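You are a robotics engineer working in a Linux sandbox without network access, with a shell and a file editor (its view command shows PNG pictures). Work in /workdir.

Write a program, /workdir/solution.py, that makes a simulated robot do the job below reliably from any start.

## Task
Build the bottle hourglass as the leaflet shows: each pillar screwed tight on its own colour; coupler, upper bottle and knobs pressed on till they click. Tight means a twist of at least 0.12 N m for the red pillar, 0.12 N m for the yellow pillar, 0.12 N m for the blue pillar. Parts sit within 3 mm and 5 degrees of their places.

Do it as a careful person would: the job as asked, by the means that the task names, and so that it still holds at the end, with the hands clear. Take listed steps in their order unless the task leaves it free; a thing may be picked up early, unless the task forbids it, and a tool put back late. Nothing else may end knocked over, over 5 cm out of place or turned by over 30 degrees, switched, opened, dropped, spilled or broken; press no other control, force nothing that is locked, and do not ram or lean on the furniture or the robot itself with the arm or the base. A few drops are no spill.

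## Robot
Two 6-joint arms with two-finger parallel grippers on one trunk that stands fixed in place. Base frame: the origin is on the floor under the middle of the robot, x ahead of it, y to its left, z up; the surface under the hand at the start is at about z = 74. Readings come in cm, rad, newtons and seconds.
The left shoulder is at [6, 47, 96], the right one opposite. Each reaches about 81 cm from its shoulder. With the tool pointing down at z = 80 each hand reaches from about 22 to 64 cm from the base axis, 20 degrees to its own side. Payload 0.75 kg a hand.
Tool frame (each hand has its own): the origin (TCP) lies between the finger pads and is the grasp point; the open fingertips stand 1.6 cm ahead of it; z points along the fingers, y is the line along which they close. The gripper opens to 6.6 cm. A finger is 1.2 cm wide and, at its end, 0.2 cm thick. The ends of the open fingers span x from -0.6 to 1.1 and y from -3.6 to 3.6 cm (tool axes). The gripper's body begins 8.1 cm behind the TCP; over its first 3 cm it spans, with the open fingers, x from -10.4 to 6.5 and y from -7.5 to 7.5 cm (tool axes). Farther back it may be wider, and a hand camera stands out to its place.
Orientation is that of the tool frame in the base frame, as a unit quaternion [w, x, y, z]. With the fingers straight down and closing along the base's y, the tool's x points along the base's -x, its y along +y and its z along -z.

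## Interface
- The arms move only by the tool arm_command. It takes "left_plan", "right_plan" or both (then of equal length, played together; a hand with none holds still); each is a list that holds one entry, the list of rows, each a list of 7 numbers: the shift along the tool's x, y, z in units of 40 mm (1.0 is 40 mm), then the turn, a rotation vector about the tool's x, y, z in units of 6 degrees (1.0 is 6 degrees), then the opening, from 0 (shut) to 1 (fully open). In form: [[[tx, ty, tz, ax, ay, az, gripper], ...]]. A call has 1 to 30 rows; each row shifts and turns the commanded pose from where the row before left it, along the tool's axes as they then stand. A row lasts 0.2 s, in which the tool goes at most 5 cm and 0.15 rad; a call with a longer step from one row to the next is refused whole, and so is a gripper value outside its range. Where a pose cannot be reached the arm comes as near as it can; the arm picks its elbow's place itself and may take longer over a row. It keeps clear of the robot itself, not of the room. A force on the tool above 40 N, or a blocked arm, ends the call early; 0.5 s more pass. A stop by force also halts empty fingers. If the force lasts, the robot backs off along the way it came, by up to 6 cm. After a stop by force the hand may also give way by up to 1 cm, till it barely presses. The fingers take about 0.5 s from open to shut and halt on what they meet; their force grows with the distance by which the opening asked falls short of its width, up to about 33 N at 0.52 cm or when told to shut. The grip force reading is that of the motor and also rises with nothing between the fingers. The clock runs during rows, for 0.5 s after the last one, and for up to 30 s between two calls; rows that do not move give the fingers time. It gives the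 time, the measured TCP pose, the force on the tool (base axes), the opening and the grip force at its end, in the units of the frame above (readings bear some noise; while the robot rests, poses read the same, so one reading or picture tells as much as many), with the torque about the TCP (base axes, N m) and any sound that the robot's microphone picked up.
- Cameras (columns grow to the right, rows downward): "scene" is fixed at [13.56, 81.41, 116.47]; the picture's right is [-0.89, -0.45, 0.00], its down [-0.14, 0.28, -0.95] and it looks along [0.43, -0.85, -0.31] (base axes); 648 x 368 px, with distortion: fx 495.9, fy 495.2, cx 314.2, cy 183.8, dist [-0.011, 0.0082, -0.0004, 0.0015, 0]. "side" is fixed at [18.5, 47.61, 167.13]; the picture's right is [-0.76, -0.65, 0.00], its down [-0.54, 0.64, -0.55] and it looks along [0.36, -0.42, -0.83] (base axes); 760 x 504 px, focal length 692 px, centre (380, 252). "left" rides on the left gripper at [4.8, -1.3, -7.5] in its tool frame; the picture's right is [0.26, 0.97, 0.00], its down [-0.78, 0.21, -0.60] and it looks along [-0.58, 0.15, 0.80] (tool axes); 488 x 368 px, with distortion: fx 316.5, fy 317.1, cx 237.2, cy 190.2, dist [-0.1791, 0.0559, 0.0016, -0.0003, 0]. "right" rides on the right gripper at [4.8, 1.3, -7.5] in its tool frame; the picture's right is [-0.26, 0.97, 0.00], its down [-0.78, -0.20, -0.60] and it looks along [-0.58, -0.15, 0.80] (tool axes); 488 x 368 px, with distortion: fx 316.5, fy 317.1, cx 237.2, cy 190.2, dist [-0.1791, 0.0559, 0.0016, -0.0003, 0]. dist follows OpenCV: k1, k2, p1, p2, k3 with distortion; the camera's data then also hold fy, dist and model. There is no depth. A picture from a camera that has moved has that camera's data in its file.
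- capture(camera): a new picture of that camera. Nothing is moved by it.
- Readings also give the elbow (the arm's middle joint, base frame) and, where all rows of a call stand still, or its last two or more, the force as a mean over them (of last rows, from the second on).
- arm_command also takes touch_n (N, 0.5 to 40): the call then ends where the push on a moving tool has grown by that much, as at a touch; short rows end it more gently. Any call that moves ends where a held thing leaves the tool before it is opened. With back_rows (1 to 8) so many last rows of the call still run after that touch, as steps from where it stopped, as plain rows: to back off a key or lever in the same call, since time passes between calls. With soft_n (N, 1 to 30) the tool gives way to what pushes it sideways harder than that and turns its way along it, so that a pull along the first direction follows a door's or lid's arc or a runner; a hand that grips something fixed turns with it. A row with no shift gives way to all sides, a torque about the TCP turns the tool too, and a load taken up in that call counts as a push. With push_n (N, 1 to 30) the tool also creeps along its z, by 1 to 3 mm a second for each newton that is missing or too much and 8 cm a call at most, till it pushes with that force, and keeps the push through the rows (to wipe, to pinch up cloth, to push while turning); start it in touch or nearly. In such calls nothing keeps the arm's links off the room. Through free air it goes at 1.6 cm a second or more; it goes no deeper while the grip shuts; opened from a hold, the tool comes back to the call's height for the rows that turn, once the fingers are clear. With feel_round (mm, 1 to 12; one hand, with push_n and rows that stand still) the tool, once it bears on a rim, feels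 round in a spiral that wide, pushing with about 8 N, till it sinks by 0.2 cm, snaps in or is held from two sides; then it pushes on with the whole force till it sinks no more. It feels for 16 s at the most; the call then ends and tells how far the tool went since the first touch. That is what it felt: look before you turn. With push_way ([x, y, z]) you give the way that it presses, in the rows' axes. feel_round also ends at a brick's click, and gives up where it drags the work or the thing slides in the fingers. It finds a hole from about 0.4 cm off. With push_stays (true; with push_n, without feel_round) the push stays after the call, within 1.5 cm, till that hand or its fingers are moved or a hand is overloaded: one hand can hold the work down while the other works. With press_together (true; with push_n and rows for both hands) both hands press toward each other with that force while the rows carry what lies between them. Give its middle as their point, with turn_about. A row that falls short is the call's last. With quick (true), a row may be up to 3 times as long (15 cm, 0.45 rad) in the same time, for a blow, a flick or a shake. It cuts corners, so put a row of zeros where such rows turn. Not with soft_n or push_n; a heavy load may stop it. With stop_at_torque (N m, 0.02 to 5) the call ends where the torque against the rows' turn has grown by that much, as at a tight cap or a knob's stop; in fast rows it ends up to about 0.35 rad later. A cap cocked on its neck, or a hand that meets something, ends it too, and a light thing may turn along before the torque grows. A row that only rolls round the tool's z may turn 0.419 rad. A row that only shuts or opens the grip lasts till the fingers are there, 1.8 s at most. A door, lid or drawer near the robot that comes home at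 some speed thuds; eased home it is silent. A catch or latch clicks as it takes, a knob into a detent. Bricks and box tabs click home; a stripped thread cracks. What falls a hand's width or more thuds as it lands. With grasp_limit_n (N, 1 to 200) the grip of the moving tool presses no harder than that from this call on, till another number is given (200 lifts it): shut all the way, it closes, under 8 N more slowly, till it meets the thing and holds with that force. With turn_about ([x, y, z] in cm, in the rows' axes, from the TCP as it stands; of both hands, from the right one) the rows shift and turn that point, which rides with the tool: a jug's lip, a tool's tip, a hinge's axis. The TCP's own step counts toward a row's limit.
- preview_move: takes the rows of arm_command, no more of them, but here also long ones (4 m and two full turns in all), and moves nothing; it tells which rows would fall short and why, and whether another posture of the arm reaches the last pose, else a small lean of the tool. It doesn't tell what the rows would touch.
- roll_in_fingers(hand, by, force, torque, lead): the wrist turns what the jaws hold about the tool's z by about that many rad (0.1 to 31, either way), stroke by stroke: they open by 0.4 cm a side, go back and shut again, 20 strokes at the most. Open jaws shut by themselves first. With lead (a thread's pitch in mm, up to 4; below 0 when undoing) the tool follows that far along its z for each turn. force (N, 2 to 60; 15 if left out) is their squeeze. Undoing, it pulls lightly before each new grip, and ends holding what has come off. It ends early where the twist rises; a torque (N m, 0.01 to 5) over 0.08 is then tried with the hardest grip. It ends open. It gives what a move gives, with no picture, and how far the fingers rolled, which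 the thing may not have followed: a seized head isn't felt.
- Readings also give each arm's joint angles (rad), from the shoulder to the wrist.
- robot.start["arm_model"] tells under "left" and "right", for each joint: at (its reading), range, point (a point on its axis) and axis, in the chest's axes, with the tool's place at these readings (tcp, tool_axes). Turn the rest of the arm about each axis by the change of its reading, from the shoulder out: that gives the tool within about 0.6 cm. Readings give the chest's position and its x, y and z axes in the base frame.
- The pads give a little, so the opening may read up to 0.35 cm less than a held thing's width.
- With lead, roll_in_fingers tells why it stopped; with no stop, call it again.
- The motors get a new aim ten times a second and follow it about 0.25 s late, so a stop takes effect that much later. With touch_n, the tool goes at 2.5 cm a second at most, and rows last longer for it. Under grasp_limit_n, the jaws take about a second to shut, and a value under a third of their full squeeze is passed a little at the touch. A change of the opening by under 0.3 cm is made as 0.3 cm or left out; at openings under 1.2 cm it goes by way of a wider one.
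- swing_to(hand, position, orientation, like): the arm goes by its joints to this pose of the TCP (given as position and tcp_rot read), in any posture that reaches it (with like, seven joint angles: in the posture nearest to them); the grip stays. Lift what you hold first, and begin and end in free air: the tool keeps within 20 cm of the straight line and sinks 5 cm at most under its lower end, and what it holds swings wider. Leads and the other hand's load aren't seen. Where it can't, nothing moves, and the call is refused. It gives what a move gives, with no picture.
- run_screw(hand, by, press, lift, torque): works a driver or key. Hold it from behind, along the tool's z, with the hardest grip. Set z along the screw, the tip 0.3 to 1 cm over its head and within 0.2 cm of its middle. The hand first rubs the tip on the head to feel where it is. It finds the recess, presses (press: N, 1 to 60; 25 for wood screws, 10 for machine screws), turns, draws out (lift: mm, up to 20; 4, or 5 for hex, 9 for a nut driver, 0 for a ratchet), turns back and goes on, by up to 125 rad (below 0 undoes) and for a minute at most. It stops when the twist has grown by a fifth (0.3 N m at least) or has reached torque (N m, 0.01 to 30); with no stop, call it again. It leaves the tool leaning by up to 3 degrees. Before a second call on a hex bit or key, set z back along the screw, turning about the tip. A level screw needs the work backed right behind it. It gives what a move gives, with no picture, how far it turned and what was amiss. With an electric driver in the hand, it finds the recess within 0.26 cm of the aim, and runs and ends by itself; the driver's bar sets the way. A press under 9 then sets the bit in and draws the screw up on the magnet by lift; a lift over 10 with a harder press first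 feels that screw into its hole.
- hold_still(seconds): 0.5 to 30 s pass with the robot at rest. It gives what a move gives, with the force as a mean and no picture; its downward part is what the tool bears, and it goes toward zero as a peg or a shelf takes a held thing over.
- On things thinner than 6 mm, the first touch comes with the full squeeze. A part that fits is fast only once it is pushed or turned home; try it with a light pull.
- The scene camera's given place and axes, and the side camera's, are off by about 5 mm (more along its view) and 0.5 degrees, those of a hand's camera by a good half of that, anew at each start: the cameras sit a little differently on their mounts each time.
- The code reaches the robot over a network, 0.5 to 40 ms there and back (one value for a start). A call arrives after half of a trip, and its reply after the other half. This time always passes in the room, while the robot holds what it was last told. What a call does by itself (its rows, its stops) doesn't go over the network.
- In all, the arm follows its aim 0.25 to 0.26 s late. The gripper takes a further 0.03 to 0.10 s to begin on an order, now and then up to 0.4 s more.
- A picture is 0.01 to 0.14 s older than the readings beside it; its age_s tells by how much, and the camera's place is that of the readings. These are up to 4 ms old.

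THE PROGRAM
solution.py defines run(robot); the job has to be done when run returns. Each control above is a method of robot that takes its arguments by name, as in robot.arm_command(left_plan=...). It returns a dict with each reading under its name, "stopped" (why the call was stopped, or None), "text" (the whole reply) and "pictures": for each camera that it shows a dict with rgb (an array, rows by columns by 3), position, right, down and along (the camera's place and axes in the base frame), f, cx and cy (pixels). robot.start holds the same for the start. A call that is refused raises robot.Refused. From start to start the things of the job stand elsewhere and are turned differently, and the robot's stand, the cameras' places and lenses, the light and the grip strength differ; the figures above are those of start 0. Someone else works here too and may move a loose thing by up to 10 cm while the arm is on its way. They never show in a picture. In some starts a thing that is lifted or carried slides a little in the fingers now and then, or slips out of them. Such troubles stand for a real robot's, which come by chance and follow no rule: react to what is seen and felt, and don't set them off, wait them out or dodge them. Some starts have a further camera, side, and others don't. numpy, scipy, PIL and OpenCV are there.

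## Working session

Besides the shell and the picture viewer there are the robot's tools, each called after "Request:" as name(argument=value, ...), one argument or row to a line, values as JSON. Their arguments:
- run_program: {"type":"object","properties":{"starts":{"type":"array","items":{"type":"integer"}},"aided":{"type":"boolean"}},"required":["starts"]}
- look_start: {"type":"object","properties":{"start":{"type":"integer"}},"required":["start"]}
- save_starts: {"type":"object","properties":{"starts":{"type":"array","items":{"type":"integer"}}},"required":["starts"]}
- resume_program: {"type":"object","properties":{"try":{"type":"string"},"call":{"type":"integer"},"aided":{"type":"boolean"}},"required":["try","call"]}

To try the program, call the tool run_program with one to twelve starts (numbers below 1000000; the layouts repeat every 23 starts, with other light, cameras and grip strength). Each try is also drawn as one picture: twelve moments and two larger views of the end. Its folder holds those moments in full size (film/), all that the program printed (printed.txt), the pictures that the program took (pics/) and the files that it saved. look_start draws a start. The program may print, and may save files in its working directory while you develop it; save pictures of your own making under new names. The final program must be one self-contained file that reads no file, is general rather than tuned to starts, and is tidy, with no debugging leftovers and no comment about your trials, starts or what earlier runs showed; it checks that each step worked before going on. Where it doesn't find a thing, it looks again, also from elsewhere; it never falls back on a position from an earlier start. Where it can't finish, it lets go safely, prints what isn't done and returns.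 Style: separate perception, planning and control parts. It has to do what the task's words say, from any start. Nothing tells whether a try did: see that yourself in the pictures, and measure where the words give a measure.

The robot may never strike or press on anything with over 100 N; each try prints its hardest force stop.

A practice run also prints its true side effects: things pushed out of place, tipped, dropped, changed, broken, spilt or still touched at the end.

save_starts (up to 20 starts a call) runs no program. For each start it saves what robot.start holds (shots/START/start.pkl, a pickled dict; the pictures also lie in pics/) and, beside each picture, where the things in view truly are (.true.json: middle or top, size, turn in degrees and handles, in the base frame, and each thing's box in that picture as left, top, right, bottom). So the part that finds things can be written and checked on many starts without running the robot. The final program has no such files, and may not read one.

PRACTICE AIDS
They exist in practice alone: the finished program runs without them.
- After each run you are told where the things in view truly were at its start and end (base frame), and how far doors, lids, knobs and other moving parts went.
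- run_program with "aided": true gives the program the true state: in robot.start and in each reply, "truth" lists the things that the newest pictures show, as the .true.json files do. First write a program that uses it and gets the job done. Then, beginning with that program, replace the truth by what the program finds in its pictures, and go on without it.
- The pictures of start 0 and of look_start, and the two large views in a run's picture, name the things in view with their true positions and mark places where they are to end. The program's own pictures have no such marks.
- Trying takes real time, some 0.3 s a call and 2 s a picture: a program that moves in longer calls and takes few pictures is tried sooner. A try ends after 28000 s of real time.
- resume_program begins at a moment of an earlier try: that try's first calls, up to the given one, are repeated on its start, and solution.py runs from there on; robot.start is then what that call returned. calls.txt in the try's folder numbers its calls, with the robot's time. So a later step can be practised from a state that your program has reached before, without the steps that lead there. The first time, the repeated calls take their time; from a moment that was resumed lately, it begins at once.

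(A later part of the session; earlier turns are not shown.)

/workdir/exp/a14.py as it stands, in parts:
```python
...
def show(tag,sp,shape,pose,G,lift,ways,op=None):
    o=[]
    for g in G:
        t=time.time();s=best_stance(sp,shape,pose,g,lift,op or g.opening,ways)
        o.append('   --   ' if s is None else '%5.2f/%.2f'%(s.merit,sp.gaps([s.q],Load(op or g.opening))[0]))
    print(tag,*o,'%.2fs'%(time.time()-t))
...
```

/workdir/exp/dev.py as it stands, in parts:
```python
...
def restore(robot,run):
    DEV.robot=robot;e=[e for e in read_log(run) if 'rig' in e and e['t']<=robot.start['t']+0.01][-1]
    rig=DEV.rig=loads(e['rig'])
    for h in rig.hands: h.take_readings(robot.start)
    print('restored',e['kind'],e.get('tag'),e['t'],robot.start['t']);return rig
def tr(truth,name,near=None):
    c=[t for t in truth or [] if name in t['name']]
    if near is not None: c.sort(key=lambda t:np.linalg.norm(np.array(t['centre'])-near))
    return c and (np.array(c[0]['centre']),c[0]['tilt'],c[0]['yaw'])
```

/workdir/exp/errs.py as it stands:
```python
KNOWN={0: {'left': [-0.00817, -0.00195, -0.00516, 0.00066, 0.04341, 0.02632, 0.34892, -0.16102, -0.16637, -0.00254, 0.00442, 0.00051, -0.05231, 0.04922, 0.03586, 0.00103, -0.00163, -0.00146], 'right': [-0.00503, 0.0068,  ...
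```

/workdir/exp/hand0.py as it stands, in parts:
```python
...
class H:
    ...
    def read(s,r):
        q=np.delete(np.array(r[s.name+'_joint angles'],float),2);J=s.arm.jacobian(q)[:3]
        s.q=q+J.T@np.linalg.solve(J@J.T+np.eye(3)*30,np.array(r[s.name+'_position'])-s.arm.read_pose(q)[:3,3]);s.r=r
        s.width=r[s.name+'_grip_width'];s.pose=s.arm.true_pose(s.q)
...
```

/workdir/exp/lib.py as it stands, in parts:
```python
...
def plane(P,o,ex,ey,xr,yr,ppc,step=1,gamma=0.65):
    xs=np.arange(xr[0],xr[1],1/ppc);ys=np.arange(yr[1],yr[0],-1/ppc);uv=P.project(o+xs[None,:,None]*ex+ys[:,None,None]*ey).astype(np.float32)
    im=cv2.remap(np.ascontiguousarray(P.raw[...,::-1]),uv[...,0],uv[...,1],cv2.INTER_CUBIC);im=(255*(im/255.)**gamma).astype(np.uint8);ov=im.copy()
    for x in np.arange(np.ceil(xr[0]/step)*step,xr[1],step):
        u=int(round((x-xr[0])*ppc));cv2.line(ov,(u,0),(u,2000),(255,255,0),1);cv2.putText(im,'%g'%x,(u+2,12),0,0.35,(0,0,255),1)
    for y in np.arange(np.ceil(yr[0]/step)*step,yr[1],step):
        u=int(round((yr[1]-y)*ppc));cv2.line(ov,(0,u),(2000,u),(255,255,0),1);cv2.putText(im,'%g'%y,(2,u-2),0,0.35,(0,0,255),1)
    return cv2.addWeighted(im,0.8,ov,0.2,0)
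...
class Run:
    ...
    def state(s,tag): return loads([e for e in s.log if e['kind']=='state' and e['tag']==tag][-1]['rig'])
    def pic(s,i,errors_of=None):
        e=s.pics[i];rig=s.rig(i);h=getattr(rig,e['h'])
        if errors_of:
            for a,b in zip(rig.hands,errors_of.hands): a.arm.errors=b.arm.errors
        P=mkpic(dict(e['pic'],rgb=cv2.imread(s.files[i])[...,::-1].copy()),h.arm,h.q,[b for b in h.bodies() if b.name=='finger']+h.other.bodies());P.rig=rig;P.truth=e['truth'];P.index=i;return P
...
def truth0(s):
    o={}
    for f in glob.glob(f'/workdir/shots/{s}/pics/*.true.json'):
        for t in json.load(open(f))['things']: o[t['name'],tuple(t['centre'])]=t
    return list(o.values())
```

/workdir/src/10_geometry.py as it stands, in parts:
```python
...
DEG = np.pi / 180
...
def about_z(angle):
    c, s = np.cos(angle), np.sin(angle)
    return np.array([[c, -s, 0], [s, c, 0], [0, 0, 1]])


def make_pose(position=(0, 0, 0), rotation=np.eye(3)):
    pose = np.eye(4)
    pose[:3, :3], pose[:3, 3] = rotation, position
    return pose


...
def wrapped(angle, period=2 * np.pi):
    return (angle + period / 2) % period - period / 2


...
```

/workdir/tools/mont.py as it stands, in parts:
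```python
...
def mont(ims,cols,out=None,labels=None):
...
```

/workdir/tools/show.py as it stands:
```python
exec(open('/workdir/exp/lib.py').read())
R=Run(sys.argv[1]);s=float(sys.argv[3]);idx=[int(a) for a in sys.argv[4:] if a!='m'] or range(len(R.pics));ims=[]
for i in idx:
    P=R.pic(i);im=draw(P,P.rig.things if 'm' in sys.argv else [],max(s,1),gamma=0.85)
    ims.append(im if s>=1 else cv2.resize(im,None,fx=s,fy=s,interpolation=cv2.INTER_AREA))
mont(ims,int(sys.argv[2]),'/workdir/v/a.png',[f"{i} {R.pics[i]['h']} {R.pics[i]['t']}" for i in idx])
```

View /workdir/v/a.png

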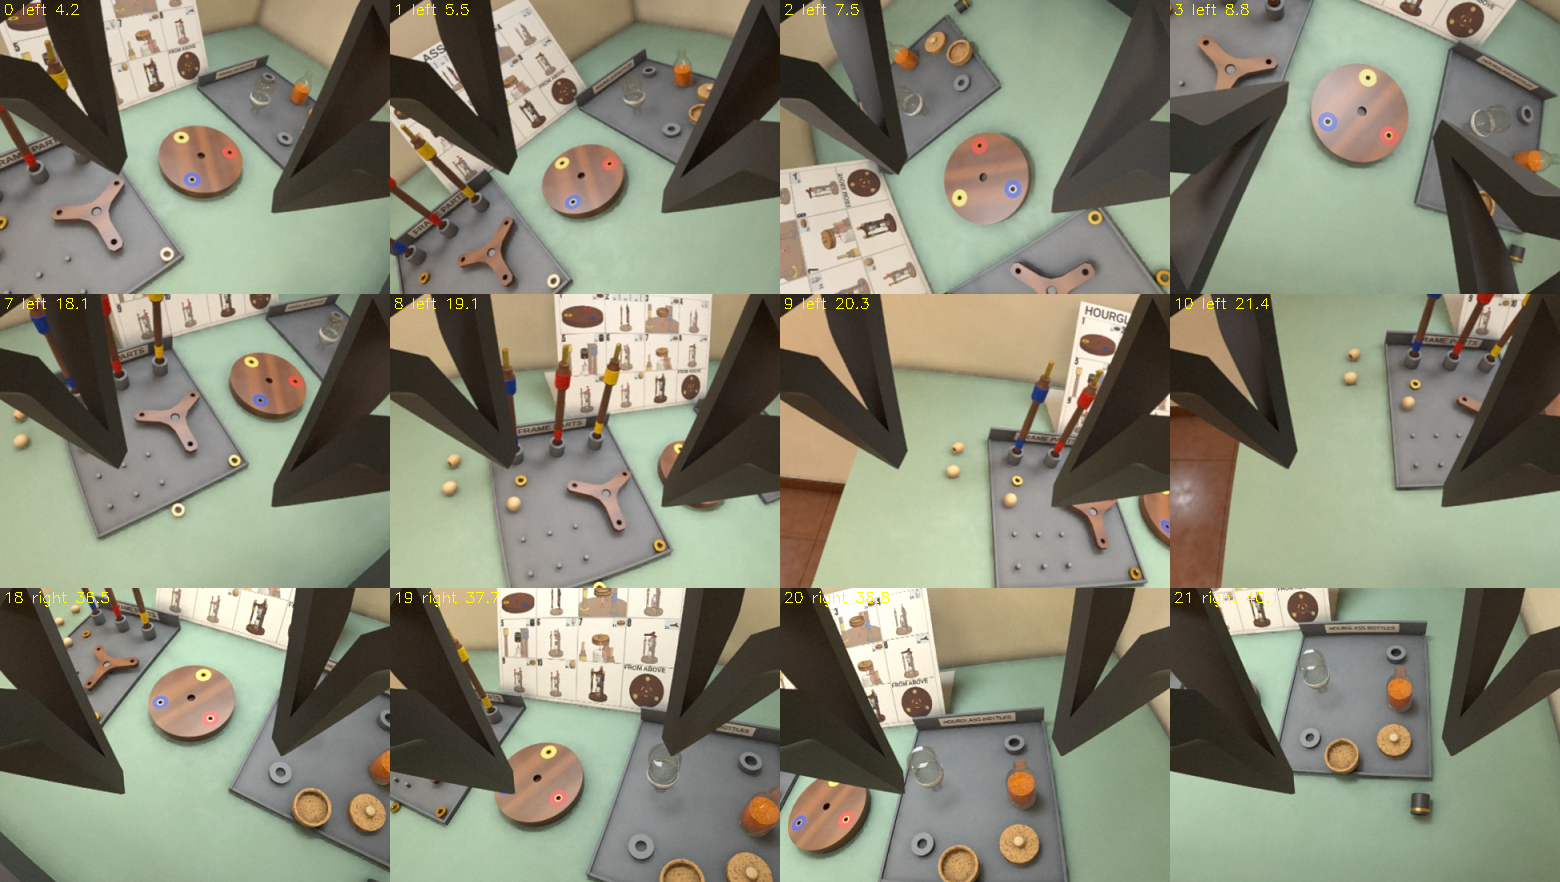

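Request:
run_program(
  starts=[26,28,37,39,40,19,21,1,2,11],
  aided=true,
)

```text
start 26: the program ran to its end; ended at 42 s after 49 calls; force stops 0; side effects: none; picture: runs/025_start26/film.png
truly, at the start (base frame, cm): hourglass foot middle [49.8, -1.3, 75.1], turned 165.0 degrees; brass collar middle [39.2, 11.8, 74.4], turned -116.0 degrees; brass collar middle [49.2, 30.2, 75.0], turned 9.0 degrees; brass collar middle [68.4, 38.1, 74.4], turned -117.0 degrees; three-armed yoke middle [51.9, 17.8, 76.0], turned 90.0 degrees; cork cup middle [47.0, -19.3, 75.7], turned 22.0 degrees; cork cup middle [39.9, -35.1, 75.7], turned -93.0 degrees; sand-filled mini bottle middle [59.6, -27.1, 79.1], turned 132.0 degrees; red pillar middle [65.3, 23.3, 86.0], turned -90.0 degrees; ball knob middle [60.4, 23.5, 75.7], turned -140.0 degrees; yellow pillar middle [65.3, 15.3, 86.0], turned -90.0 degrees; ball knob middle [34.4, 35.9, 75.0], turned 109.0 degrees; blue pillar middle [65.3, 31.3, 86.0], turned -90.0 degrees; ball knob middle [54.4, 32.9, 75.7], turned 141.0 degrees; neck coupler middle [50.3, -26.8, 76.1], turned -8.0 degrees; empty mini bottle middle [42.9, -28.4, 79.1], turned -66.0 degrees
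truly, at the end (base frame, cm): hourglass foot middle [49.8, -1.3, 75.1], turned 165.0 degrees; brass collar middle [39.2, 11.8, 74.4], turned -116.0 degrees; brass collar middle [49.2, 30.2, 75.0], turned 9.0 degrees; brass collar middle [68.4, 38.1, 74.4], turned -117.0 degrees; three-armed yoke middle [51.9, 17.8, 76.0], turned 90.0 degrees; cork cup middle [47.0, -19.3, 75.7], turned 22.0 degrees; cork cup middle [39.9, -35.1, 75.7], turned -93.0 degrees; sand-filled mini bottle middle [59.6, -27.1, 79.1], turned 132.0 degrees; red pillar middle [65.3, 23.3, 86.0], turned -90.0 degrees; ball knob middle [60.4, 23.5, 75.7], turned -140.0 degrees; yellow pillar middle [65.3, 15.3, 86.0], turned -90.0 degrees; ball knob middle [34.4, 35.9, 75.0], turned 109.0 degrees; blue pillar middle [65.3, 31.3, 86.0], turned -90.0 degrees; ball knob middle [54.4, 32.9, 75.7], turned 141.0 degrees; neck coupler middle [50.3, -26.8, 76.1], turned -8.0 degrees; empty mini bottle middle [42.9, -28.4, 79.1], turned -66.0 degrees
[2. 3. 2. 3. 3. 2. 2. 1. 3. 3. 2. 3. 2. 2.] [array([49.89, -1.07, -1.84])] 41.7 2.997968489

start 28: the program ran to its end; ended at 42 s after 50 calls; force stops 0; side effects: none; picture: runs/025_start28/film.png
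truly, at the start (base frame, cm): hourglass foot middle [45.7, -2.1, 75.1], turned 94.0 degrees; brass collar middle [58.0, 28.1, 75.0], turned -54.0 degrees; brass collar middle [60.1, 15.6, 75.0], turned 41.0 degrees; brass collar middle [44.0, 38.0, 74.4], turned -11.0 degrees; three-armed yoke middle [51.6, 18.5, 76.0], turned 90.0 degrees; cork cup middle [41.2, -31.1, 75.7], turned -101.0 degrees; cork cup middle [45.3, -38.6, 75.7], turned -80.0 degrees; sand-filled mini bottle middle [61.1, -25.9, 79.1], turned -133.0 degrees; red pillar middle [65.0, 24.0, 86.0], turned -90.0 degrees; ball knob middle [34.0, 28.1, 75.1], turned 90.0 degrees; yellow pillar middle [65.0, 16.0, 86.0], turned -90.0 degrees; ball knob middle [43.2, 17.5, 75.7], turned -19.0 degrees; blue pillar middle [65.0, 32.0, 86.0], turned -90.0 degrees; ball knob middle [61.3, 34.9, 75.7], turned -171.0 degrees; neck coupler middle [53.1, -28.6, 76.1], turned 125.0 degrees; empty mini bottle middle [53.1, -36.8, 79.1], turned -120.0 degrees
truly, at the end (base frame, cm): hourglass foot middle [45.7, -2.1, 75.1], turned 94.0 degrees; brass collar middle [58.0, 28.1, 75.0], turned -54.0 degrees; brass collar middle [60.1, 15.6, 75.0], turned 41.0 degrees; brass collar middle [44.0, 38.0, 74.4], turned -11.0 degrees; three-armed yoke middle [51.6, 18.5, 76.0], turned 90.0 degrees; cork cup middle [41.2, -31.1, 75.7], turned -101.0 degrees; cork cup middle [45.3, -38.6, 75.7], turned -80.0 degrees; sand-filled mini bottle middle [61.1, -25.9, 79.1], turned -133.0 degrees; red pillar middle [65.0, 24.0, 86.0], turned -90.0 degrees; ball knob middle [34.0, 28.1, 75.1], turned 90.0 degrees; yellow pillar middle [65.0, 16.0, 86.0], turned -90.0 degrees; ball knob middle [43.2, 17.5, 75.7], turned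 -19.0 degrees; blue pillar middle [65.0, 32.0, 86.0], turned -90.0 degrees; ball knob middle [61.3, 34.9, 75.7], turned -171.0 degrees; neck coupler middle [53.1, -28.6, 76.1], turned 125.0 degrees; empty mini bottle middle [53.1, -36.8, 79.1], turned -120.0 degrees
[1. 1. 1. 1. 2. 1. 1. 1. 1. 1. 2. 2. 1. 1.] [array([45.79, -2.03, -3.06])] 42.5 2.9894096

start 37: the program ran to its end; ended at 41 s after 48 calls; force stops 0; side effects: none; picture: runs/025_start37/film.png
truly, at the start (base frame, cm): hourglass foot middle [48.6, -2.7, 75.1], turned -78.0 degrees; brass collar middle [49.8, 37.2, 74.4], turned -31.0 degrees; brass collar middle [50.0, 30.5, 75.0], turned -157.0 degrees; brass collar middle [58.7, 32.0, 75.0], turned -144.0 degrees; three-armed yoke middle [51.5, 17.5, 76.0], turned 92.0 degrees; cork cup middle [50.2, -37.8, 75.7], turned -14.0 degrees; cork cup middle [41.9, -34.9, 75.7], turned -96.0 degrees; sand-filled mini bottle middle [56.7, -21.3, 79.1], turned -28.0 degrees; red pillar middle [64.7, 23.5, 86.0], turned -88.0 degrees; ball knob middle [59.8, 21.9, 75.7], turned 73.0 degrees; yellow pillar middle [65.0, 15.5, 86.0], turned -88.0 degrees; ball knob middle [42.5, 39.2, 75.0], turned 11.0 degrees; blue pillar middle [64.4, 31.5, 86.0], turned -88.0 degrees; ball knob middle [58.1, 27.8, 75.7], turned 123.0 degrees; neck coupler middle [63.4, -28.3, 76.1], turned -3.0 degrees; empty mini bottle middle [49.2, -19.9, 79.1], turned 133.0 degrees
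truly, at the end (base frame, cm): hourglass foot middle [48.6, -2.7, 75.1], turned -78.0 degrees; brass collar middle [49.8, 37.2, 74.4], turned -31.0 degrees; brass collar middle [50.0, 30.5, 75.0], turned -157.0 degrees; brass collar middle [58.7, 32.0, 75.0], turned -144.0 degrees; three-armed yoke middle [51.5, 17.5, 76.0], turned 92.0 degrees; cork cup middle [50.2, -37.8, 75.7], turned -14.0 degrees; cork cup middle [41.9, -34.9, 75.7], turned -96.0 degrees; sand-filled mini bottle middle [56.7, -21.3, 79.1], turned -28.0 degrees; red pillar middle [64.7, 23.5, 86.0], turned -88.0 degrees; ball knob middle [59.8, 21.9, 75.7], turned 73.0 degrees; yellow pillar middle [65.0, 15.5, 86.0], turned -88.0 degrees; ball knob middle [42.5, 39.2, 75.0], turned 11.0 degrees; blue pillar middle [64.4, 31.5, 86.0], turned -88.0 degrees; ball knob middle [58.1, 27.8, 75.7], turned 123.0 degrees; neck coupler middle [63.4, -28.3, 76.1], turned -3.0 degrees; empty mini bottle middle [49.2, -19.9, 79.1], turned 133.0 degrees
[1. 1. 1. 1. 2. 1. 1. 1. 1. 0. 1. 2. 1. 1.] [array([48.49, -2.6 ,  0.21])] 40.5 2.921496819

start 39: the program ran to its end; ended at 42 s after 49 calls; force stops 0; side effects: none; picture: runs/025_start39/film.png
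truly, at the start (base frame, cm): hourglass foot middle [55.8, -0.9, 75.1], turned 76.0 degrees; brass collar middle [54.0, 30.1, 75.0], turned -138.0 degrees; brass collar middle [51.0, 38.4, 74.4], turned 0.0 degrees; brass collar middle [60.8, 25.4, 75.0], turned -86.0 degrees; three-armed yoke middle [51.0, 18.0, 76.0], turned 90.0 degrees; cork cup middle [56.3, -17.3, 75.7], turned -121.0 degrees; cork cup middle [45.7, -33.6, 75.7], turned -93.0 degrees; sand-filled mini bottle middle [64.1, -20.5, 79.1], turned -93.0 degrees; red pillar middle [64.4, 23.5, 86.0], turned -90.0 degrees; ball knob middle [63.4, 42.8, 75.1], turned 138.0 degrees; yellow pillar middle [64.4, 15.5, 86.0], turned -90.0 degrees; ball knob middle [59.4, 20.3, 75.7], turned 79.0 degrees; blue pillar middle [64.4, 31.5, 86.0], turned -90.0 degrees; ball knob middle [58.2, 35.0, 75.7], turned 75.0 degrees; neck coupler middle [36.5, -16.7, 75.4], turned 94.0 degrees; empty mini bottle middle [61.4, -30.4, 79.1], turned -84.0 degrees
truly, at the end (base frame, cm): hourglass foot middle [55.8, -0.9, 75.1], turned 76.0 degrees; brass collar middle [54.0, 30.1, 75.0], turned -138.0 degrees; brass collar middle [51.0, 38.4, 74.4], turned 0.0 degrees; brass collar middle [60.8, 25.4, 75.0], turned -86.0 degrees; three-armed yoke middle [51.0, 18.0, 76.0], turned 90.0 degrees; cork cup middle [56.3, -17.3, 75.7], turned -121.0 degrees; cork cup middle [45.7, -33.6, 75.7], turned -93.0 degrees; sand-filled mini bottle middle [64.1, -20.5, 79.1], turned -93.0 degrees; red pillar middle [64.4, 23.5, 86.0], turned -90.0 degrees; ball knob middle [63.4, 42.8, 75.1], turned 138.0 degrees; yellow pillar middle [64.4, 15.5, 86.0], turned -90.0 degrees; ball knob middle [59.4, 20.3, 75.7], turned 79.0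 degrees; blue pillar middle [64.4, 31.5, 86.0], turned -90.0 degrees; ball knob middle [58.2, 35.0, 75.7], turned 75.0 degrees; neck coupler middle [36.5, -16.7, 75.4], turned 94.0 degrees; empty mini bottle middle [61.4, -30.4, 79.1], turned -84.0 degrees
[1. 1. 1. 1. 3. 1. 1. 0. 2. 1. 1. 2. 1. 1.] [array([55.69, -1.1 ,  2.9 ])] 42.3 3.393271079

start 40: the program ran to its end; ended at 39 s after 48 calls; force stops 0; side effects: none; picture: runs/025_start40/film.png
truly, at the start (base frame, cm): hourglass foot middle [49.0, 0.9, 75.1], turned 92.0 degrees; brass collar middle [61.0, 33.2, 75.0], turned -4.0 degrees; brass collar middle [55.6, 32.3, 75.0], turned 14.0 degrees; brass collar middle [42.6, 21.9, 75.0], turned -136.0 degrees; three-armed yoke middle [51.6, 18.5, 76.0], turned 90.0 degrees; cork cup middle [49.7, -13.3, 75.7], turned -114.0 degrees; cork cup middle [46.9, -32.0, 75.7], turned -89.0 degrees; sand-filled mini bottle middle [45.8, -23.7, 79.1], turned -97.0 degrees; red pillar middle [65.0, 24.0, 86.0], turned -90.0 degrees; ball knob middle [61.0, 26.7, 75.7], turned -155.0 degrees; yellow pillar middle [65.0, 16.0, 86.0], turned -90.0 degrees; ball knob middle [59.9, 18.0, 75.7], turned -114.0 degrees; blue pillar middle [65.0, 32.0, 86.0], turned -90.0 degrees; ball knob middle [61.2, 44.1, 75.0], turned -149.0 degrees; neck coupler middle [66.2, -26.4, 76.1], turned 39.0 degrees; empty mini bottle middle [57.8, -30.3, 79.1], turned -109.0 degrees
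truly, at the end (base frame, cm): hourglass foot middle [49.0, 0.9, 75.1], turned 92.0 degrees; brass collar middle [61.0, 33.2, 75.0], turned -4.0 degrees; brass collar middle [55.6, 32.3, 75.0], turned 14.0 degrees; brass collar middle [42.6, 21.9, 75.0], turned -136.0 degrees; three-armed yoke middle [51.6, 18.5, 76.0], turned 90.0 degrees; cork cup middle [49.7, -13.3, 75.7], turned -114.0 degrees; cork cup middle [46.9, -32.0, 75.7], turned -89.0 degrees; sand-filled mini bottle middle [45.8, -23.7, 79.1], turned -97.0 degrees; red pillar middle [65.0, 24.0, 86.0], turned -90.0 degrees; ball knob middle [61.0, 26.7, 75.7], turned -155.0 degrees; yellow pillar middle [65.0, 16.0, 86.0], turned -90.0 degrees; ball knob middle [59.9, 18.0, 75.7], turned -114.0 degrees; blue pillar middle [65.0, 32.0, 86.0], turned -90.0 degrees; ball knob middle [61.2, 44.1, 75.0], turned -149.0 degrees; neck coupler middle [66.2, -26.4, 76.1], turned 39.0 degrees; empty mini bottle middle [57.8, -30.3, 79.1], turned -109.0 degrees
[1. 1. 1. 1. 2. 2. 1. 1. 2. 1. 2. 2. 1. 1.] [array([48.81,  1.43, -3.09])] 39.5 2.997151619

start 19: the program ran to its end; ended at 42 s after 49 calls; force stops 0; side effects: none; picture: runs/025_start19/film.png
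truly, at the start (base frame, cm): hourglass foot middle [46.7, -8.4, 75.1], turned -101.0 degrees; brass collar middle [44.2, 28.6, 75.0], turned 168.0 degrees; brass collar middle [39.1, 16.7, 75.0], turned -162.0 degrees; brass collar middle [63.7, 21.0, 75.0], turned 75.0 degrees; three-armed yoke middle [48.3, 13.0, 76.0], turned 85.0 degrees; cork cup middle [40.1, -26.2, 75.2], turned -85.0 degrees; cork cup middle [46.0, -40.7, 75.7], turned -94.0 degrees; sand-filled mini bottle middle [60.5, -29.5, 79.1], turned 86.0 degrees; red pillar middle [62.2, 17.2, 86.0], turned -95.0 degrees; ball knob middle [49.0, 29.9, 75.7], turned 130.0 degrees; yellow pillar middle [61.4, 9.2, 86.0], turned -95.0 degrees; ball knob middle [51.1, 23.7, 75.7], turned -164.0 degrees; blue pillar middle [62.9, 25.2, 86.0], turned -95.0 degrees; ball knob middle [57.1, 25.3, 75.7], turned 66.0 degrees; neck coupler middle [55.2, -26.1, 76.1], turned -109.0 degrees; empty mini bottle middle [56.1, -40.5, 79.1], turned 87.0 degrees
truly, at the end (base frame, cm): hourglass foot middle [46.7, -8.4, 75.1], turned -101.0 degrees; brass collar middle [44.2, 28.6, 75.0], turned 168.0 degrees; brass collar middle [39.1, 16.7, 75.0], turned -162.0 degrees; brass collar middle [63.7, 21.0, 75.0], turned 75.0 degrees; three-armed yoke middle [48.3, 13.0, 76.0], turned 85.0 degrees; cork cup middle [40.1, -26.2, 75.2], turned -85.0 degrees; cork cup middle [46.0, -40.7, 75.7], turned -94.0 degrees; sand-filled mini bottle middle [60.5, -29.5, 79.1], turned 86.0 degrees; red pillar middle [62.2, 17.2, 86.0], turned -95.0 degrees; ball knob middle [49.0, 29.9, 75.7], turned 130.0 degrees; yellow pillar middle [61.4, 9.2, 86.0], turned -95.0 degrees; ball knob middle [51.1, 23.7, 75.7], turned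 -164.0 degrees; blue pillar middle [62.9, 25.2, 86.0], turned -95.0 degrees; ball knob middle [57.1, 25.3, 75.7], turned 66.0 degrees; neck coupler middle [55.2, -26.1, 76.1], turned -109.0 degrees; empty mini bottle middle [56.1, -40.5, 79.1], turned 87.0 degrees
[2. 1. 1. 1. 2. 1. 1. 1. 1. 1. 1. 1. 1. 1.] [array([46.2 , -8.15, -0.19])] 41.9 2.883463829

start 21: the program ran to its end; ended at 40 s after 48 calls; force stops 0; side effects: none; picture: runs/025_start21/film.png
truly, at the start (base frame, cm): hourglass foot middle [54.6, 0.8, 75.1], turned -3.0 degrees; brass collar middle [40.1, 38.0, 74.4], turned 145.0 degrees; brass collar middle [62.2, 27.9, 75.0], turned -73.0 degrees; brass collar middle [43.0, 21.4, 75.0], turned 53.0 degrees; three-armed yoke middle [51.6, 18.5, 76.0], turned 90.0 degrees; cork cup middle [39.1, -13.7, 75.3], turned -29.0 degrees; cork cup middle [44.9, -30.2, 75.7], turned -97.0 degrees; sand-filled mini bottle middle [56.2, -16.8, 79.1], turned 160.0 degrees; red pillar middle [65.0, 24.0, 86.0], turned -90.0 degrees; ball knob middle [60.3, 20.8, 75.7], turned 94.0 degrees; yellow pillar middle [65.0, 16.0, 86.0], turned -90.0 degrees; ball knob middle [40.3, 9.9, 75.1], turned -87.0 degrees; blue pillar middle [65.0, 32.0, 86.0], turned -90.0 degrees; ball knob middle [52.7, 38.3, 75.1], turned 132.0 degrees; neck coupler middle [55.3, -31.7, 76.1], turned 133.0 degrees; empty mini bottle middle [62.5, -32.3, 79.1], turned -97.0 degrees
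truly, at the end (base frame, cm): hourglass foot middle [54.6, 0.8, 75.1], turned -3.0 degrees; brass collar middle [40.1, 38.0, 74.4], turned 145.0 degrees; brass collar middle [62.2, 27.9, 75.0], turned -73.0 degrees; brass collar middle [43.0, 21.4, 75.0], turned 53.0 degrees; three-armed yoke middle [51.6, 18.5, 76.0], turned 90.0 degrees; cork cup middle [39.1, -13.7, 75.3], turned -29.0 degrees; cork cup middle [44.9, -30.2, 75.7], turned -97.0 degrees; sand-filled mini bottle middle [56.2, -16.8, 79.1], turned 160.0 degrees; red pillar middle [65.0, 24.0, 86.0], turned -90.0 degrees; ball knob middle [60.3, 20.8, 75.7], turned 94.0 degrees; yellow pillar middle [65.0, 16.0, 86.0], turned -90.0 degrees; ball knob middle [40.3, 9.9, 75.1], turned -87.0 degrees; blue pillar middle [65.0, 32.0, 86.0], turned -90.0 degrees; ball knob middle [52.7, 38.3, 75.1], turned 132.0 degrees; neck coupler middle [55.3, -31.7, 76.1], turned 133.0 degrees; empty mini bottle middle [62.5, -32.3, 79.1], turned -97.0 degrees
[2. 1. 1. 1. 2. 1. 1. 1. 1. 1. 1. 2. 1. 1.] [array([54.28,  1.05,  1.53])] 39.9 3.02343043

start 1: the program ran to its end; ended at 40 s after 48 calls; force stops 0; side effects: none; picture: runs/025_start1/film.png
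truly, at the start (base frame, cm): hourglass foot middle [46.3, -2.0, 75.1], turned -107.0 degrees; brass collar middle [39.4, 27.0, 74.4], turned -173.0 degrees; brass collar middle [62.0, 28.3, 75.0], turned 112.0 degrees; brass collar middle [62.1, 20.5, 75.0], turned -175.0 degrees; three-armed yoke middle [51.6, 18.5, 76.0], turned 90.0 degrees; cork cup middle [49.1, -38.7, 75.7], turned -164.0 degrees; cork cup middle [40.9, -34.2, 75.7], turned -103.0 degrees; sand-filled mini bottle middle [56.4, -28.7, 79.1], turned 117.0 degrees; red pillar middle [65.0, 24.0, 86.0], turned -90.0 degrees; ball knob middle [53.0, 34.9, 75.7], turned -78.0 degrees; yellow pillar middle [65.0, 16.0, 86.0], turned -90.0 degrees; ball knob middle [57.3, 32.0, 75.7], turned 155.0 degrees; blue pillar middle [65.0, 32.0, 86.0], turned -90.0 degrees; ball knob middle [46.7, 27.3, 75.7], turned 76.0 degrees; neck coupler middle [46.4, -22.9, 76.1], turned -8.0 degrees; empty mini bottle middle [58.1, -38.3, 79.1], turned -103.0 degrees
truly, at the end (base frame, cm): hourglass foot middle [46.3, -2.0, 75.1], turned -107.0 degrees; brass collar middle [39.4, 27.0, 74.4], turned -173.0 degrees; brass collar middle [62.0, 28.3, 75.0], turned 112.0 degrees; brass collar middle [62.1, 20.5, 75.0], turned -175.0 degrees; three-armed yoke middle [51.6, 18.5, 76.0], turned 90.0 degrees; cork cup middle [49.1, -38.7, 75.7], turned -164.0 degrees; cork cup middle [40.9, -34.2, 75.7], turned -103.0 degrees; sand-filled mini bottle middle [56.4, -28.7, 79.1], turned 117.0 degrees; red pillar middle [65.0, 24.0, 86.0], turned -90.0 degrees; ball knob middle [53.0, 34.9, 75.7], turned -78.0 degrees; yellow pillar middle [65.0, 16.0, 86.0], turned -90.0 degrees; ball knob middle [57.3, 32.0, 75.7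], turned 155.0 degrees; blue pillar middle [65.0, 32.0, 86.0], turned -90.0 degrees; ball knob middle [46.7, 27.3, 75.7], turned 76.0 degrees; neck coupler middle [46.4, -22.9, 76.1], turned -8.0 degrees; empty mini bottle middle [58.1, -38.3, 79.1], turned -103.0 degrees
nofoot right (0, 65, 90)
[1. 2. 1. 1. 3. 1. 1. 1. 1. 1. 2. 1. 1.] [array([45.99, -2.31, -0.3 ])] 39.8 2.928342886

start 2: the program ran to its end; ended at 41 s after 50 calls; force stops 0; side effects: none; picture: runs/025_start2/film.png
truly, at the start (base frame, cm): hourglass foot middle [47.1, -6.5, 75.1], turned -82.0 degrees; brass collar middle [41.6, 19.2, 75.0], turned -43.0 degrees; brass collar middle [53.4, 33.5, 74.4], turned -164.0 degrees; brass collar middle [47.0, 23.6, 75.0], turned 109.0 degrees; three-armed yoke middle [51.3, 11.9, 76.0], turned 92.0 degrees; cork cup middle [45.2, -31.2, 75.7], turned 29.0 degrees; cork cup middle [40.6, -39.1, 75.7], turned -95.0 degrees; sand-filled mini bottle middle [56.5, -33.7, 79.1], turned -22.0 degrees; red pillar middle [64.5, 17.8, 86.0], turned -88.0 degrees; ball knob middle [56.6, 21.7, 75.7], turned 175.0 degrees; yellow pillar middle [64.8, 9.8, 86.0], turned -88.0 degrees; ball knob middle [61.0, 9.2, 75.7], turned 68.0 degrees; blue pillar middle [64.3, 25.8, 86.0], turned -88.0 degrees; ball knob middle [54.8, 26.7, 75.7], turned 47.0 degrees; neck coupler middle [53.4, -27.4, 76.1], turned -70.0 degrees; empty mini bottle middle [49.8, -41.4, 79.1], turned -41.0 degrees
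truly, at the end (base frame, cm): hourglass foot middle [47.1, -6.5, 75.1], turned -82.0 degrees; brass collar middle [41.6, 19.2, 75.0], turned -43.0 degrees; brass collar middle [53.4, 33.5, 74.4], turned -164.0 degrees; brass collar middle [47.0, 23.6, 75.0], turned 109.0 degrees; three-armed yoke middle [51.3, 11.9, 76.0], turned 92.0 degrees; cork cup middle [45.2, -31.2, 75.7], turned 29.0 degrees; cork cup middle [40.6, -39.1, 75.7], turned -95.0 degrees; sand-filled mini bottle middle [56.5, -33.7, 79.1], turned -22.0 degrees; red pillar middle [64.5, 17.8, 86.0], turned -88.0 degrees; ball knob middle [56.6, 21.7, 75.7], turned 175.0 degrees; yellow pillar middle [64.8, 9.8, 86.0], turned -88.0 degrees; ball knob middle [61.0, 9.2, 75.7], turned 68.0 degrees; blue pillar middle [64.3, 25.8, 86.0], turned -88.0 degrees; ball knob middle [54.8, 26.7, 75.7], turned 47.0 degrees; neck coupler middle [53.4, -27.4, 76.1], turned -70.0 degrees; empty mini bottle middle [49.8, -41.4, 79.1], turned -41.0 degrees
[2. 1. 1. 1. 2. 1. 1. 3. 1. 1. 2. 2. 2. 1.] [array([46.98, -6.53,  0.15])] 41.3 2.939338039

start 11: the program ran to its end; ended at 41 s after 48 calls; force stops 0; side effects: none; picture: runs/025_start11/film.png
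truly, at the start (base frame, cm): hourglass foot middle [46.8, -1.9, 75.1], turned -64.0 degrees; brass collar middle [39.2, 20.1, 74.4], turned -108.0 degrees; brass collar middle [67.9, 27.6, 75.0], turned 15.0 degrees; brass collar middle [47.2, 34.7, 75.0], turned -15.0 degrees; three-armed yoke middle [51.6, 18.5, 76.0], turned 90.0 degrees; cork cup middle [45.7, -17.4, 75.7], turned 67.0 degrees; cork cup middle [40.8, -35.2, 75.7], turned -98.0 degrees; sand-filled mini bottle middle [58.2, -22.2, 79.1], turned 28.0 degrees; red pillar middle [65.0, 24.0, 86.0], turned -90.0 degrees; ball knob middle [54.1, 29.1, 75.7], turned -122.0 degrees; yellow pillar middle [65.0, 16.0, 86.0], turned -90.0 degrees; ball knob middle [62.6, 19.5, 75.7], turned -8.0 degrees; blue pillar middle [65.0, 32.0, 86.0], turned -90.0 degrees; ball knob middle [39.8, 38.4, 75.1], turned 64.0 degrees; neck coupler middle [53.4, -31.4, 76.1], turned 131.0 degrees; empty mini bottle middle [60.7, -30.7, 79.1], turned 53.0 degrees
truly, at the end (base frame, cm): hourglass foot middle [46.8, -1.9, 75.1], turned -64.0 degrees; brass collar middle [39.2, 20.1, 74.4], turned -108.0 degrees; brass collar middle [67.9, 27.6, 75.0], turned 15.0 degrees; brass collar middle [47.2, 34.7, 75.0], turned -15.0 degrees; three-armed yoke middle [51.6, 18.5, 76.0], turned 90.0 degrees; cork cup middle [45.7, -17.4, 75.7], turned 67.0 degrees; cork cup middle [40.8, -35.2, 75.7], turned -98.0 degrees; sand-filled mini bottle middle [58.2, -22.2, 79.1], turned 28.0 degrees; red pillar middle [65.0, 24.0, 86.0], turned -90.0 degrees; ball knob middle [54.1, 29.1, 75.7], turned -122.0 degrees; yellow pillar middle [65.0, 16.0, 86.0], turned -90.0 degrees; ball knob middle [62.6, 19.5, 75.7], turned -8.0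 degrees; blue pillar middle [65.0, 32.0, 86.0], turned -90.0 degrees; ball knob middle [39.8, 38.4, 75.1], turned 64.0 degrees; neck coupler middle [53.4, -31.4, 76.1], turned 131.0 degrees; empty mini bottle middle [60.7, -30.7, 79.1], turned 53.0 degrees
[1. 2. 1. 1. 2. 1. 2. 2. 2. 1. 2. 2. 1. 1.] [array([47.11, -1.86,  0.46])] 41.2 2.986502438
```

```bash
cd /workdir
cat >> exp/lib.py <<'EOF'
def align(R,rig=None):
    """true base -> calibrated frame, from the foot at start"""
    rig=rig or R.state('end');f=tr(truth0(R.start%23),'foot');p=rig.calibration.places[0]
    d=wrapped(p[2]-(f[2]+90)*DEG)
    y=np.mean([-h.arm.side*h.arm.errors[0]+h.arm.errors[11] for h in rig.hands])
    return make_pose([*p[:2],0],about_z(0.5*d))@make_pose([-f[0][0],-f[0][1],0])
SURVEYS=['024_start0','024_start8']+['025_start%d'%s for s in (26,28,37,39,40,19,21,1,2,11)]
EOF
cat > exp/b3.py <<'EOF'
exec(open('/workdir/exp/lib.py').read())
ims=[]
for n in ('024_start0','025_start19'):
    R=Run(n);rig=R.state('end');M=align(R);red=tr(truth0(R.start%23),'red')
    T=M@make_pose([*red[0][:2],74.6],about_z((red[2]+90)*DEG))@make_pose([-9.5,0,0])
    ims.append(plane(R.pic(8,rig),T[:3,3],T[:3,0],T[:3,1],(-18,18),(-16,16),20,2))
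    ims.append(plane(R.pic(21,rig),np.array([0,0,74.6]),np.eye(3)[0],np.eye(3)[1],(35,71),(-46,-12),20,2))
mont(ims,2,'v/a.png')
EOF
python3 exp/b3.py
```

```text
(no output)
```

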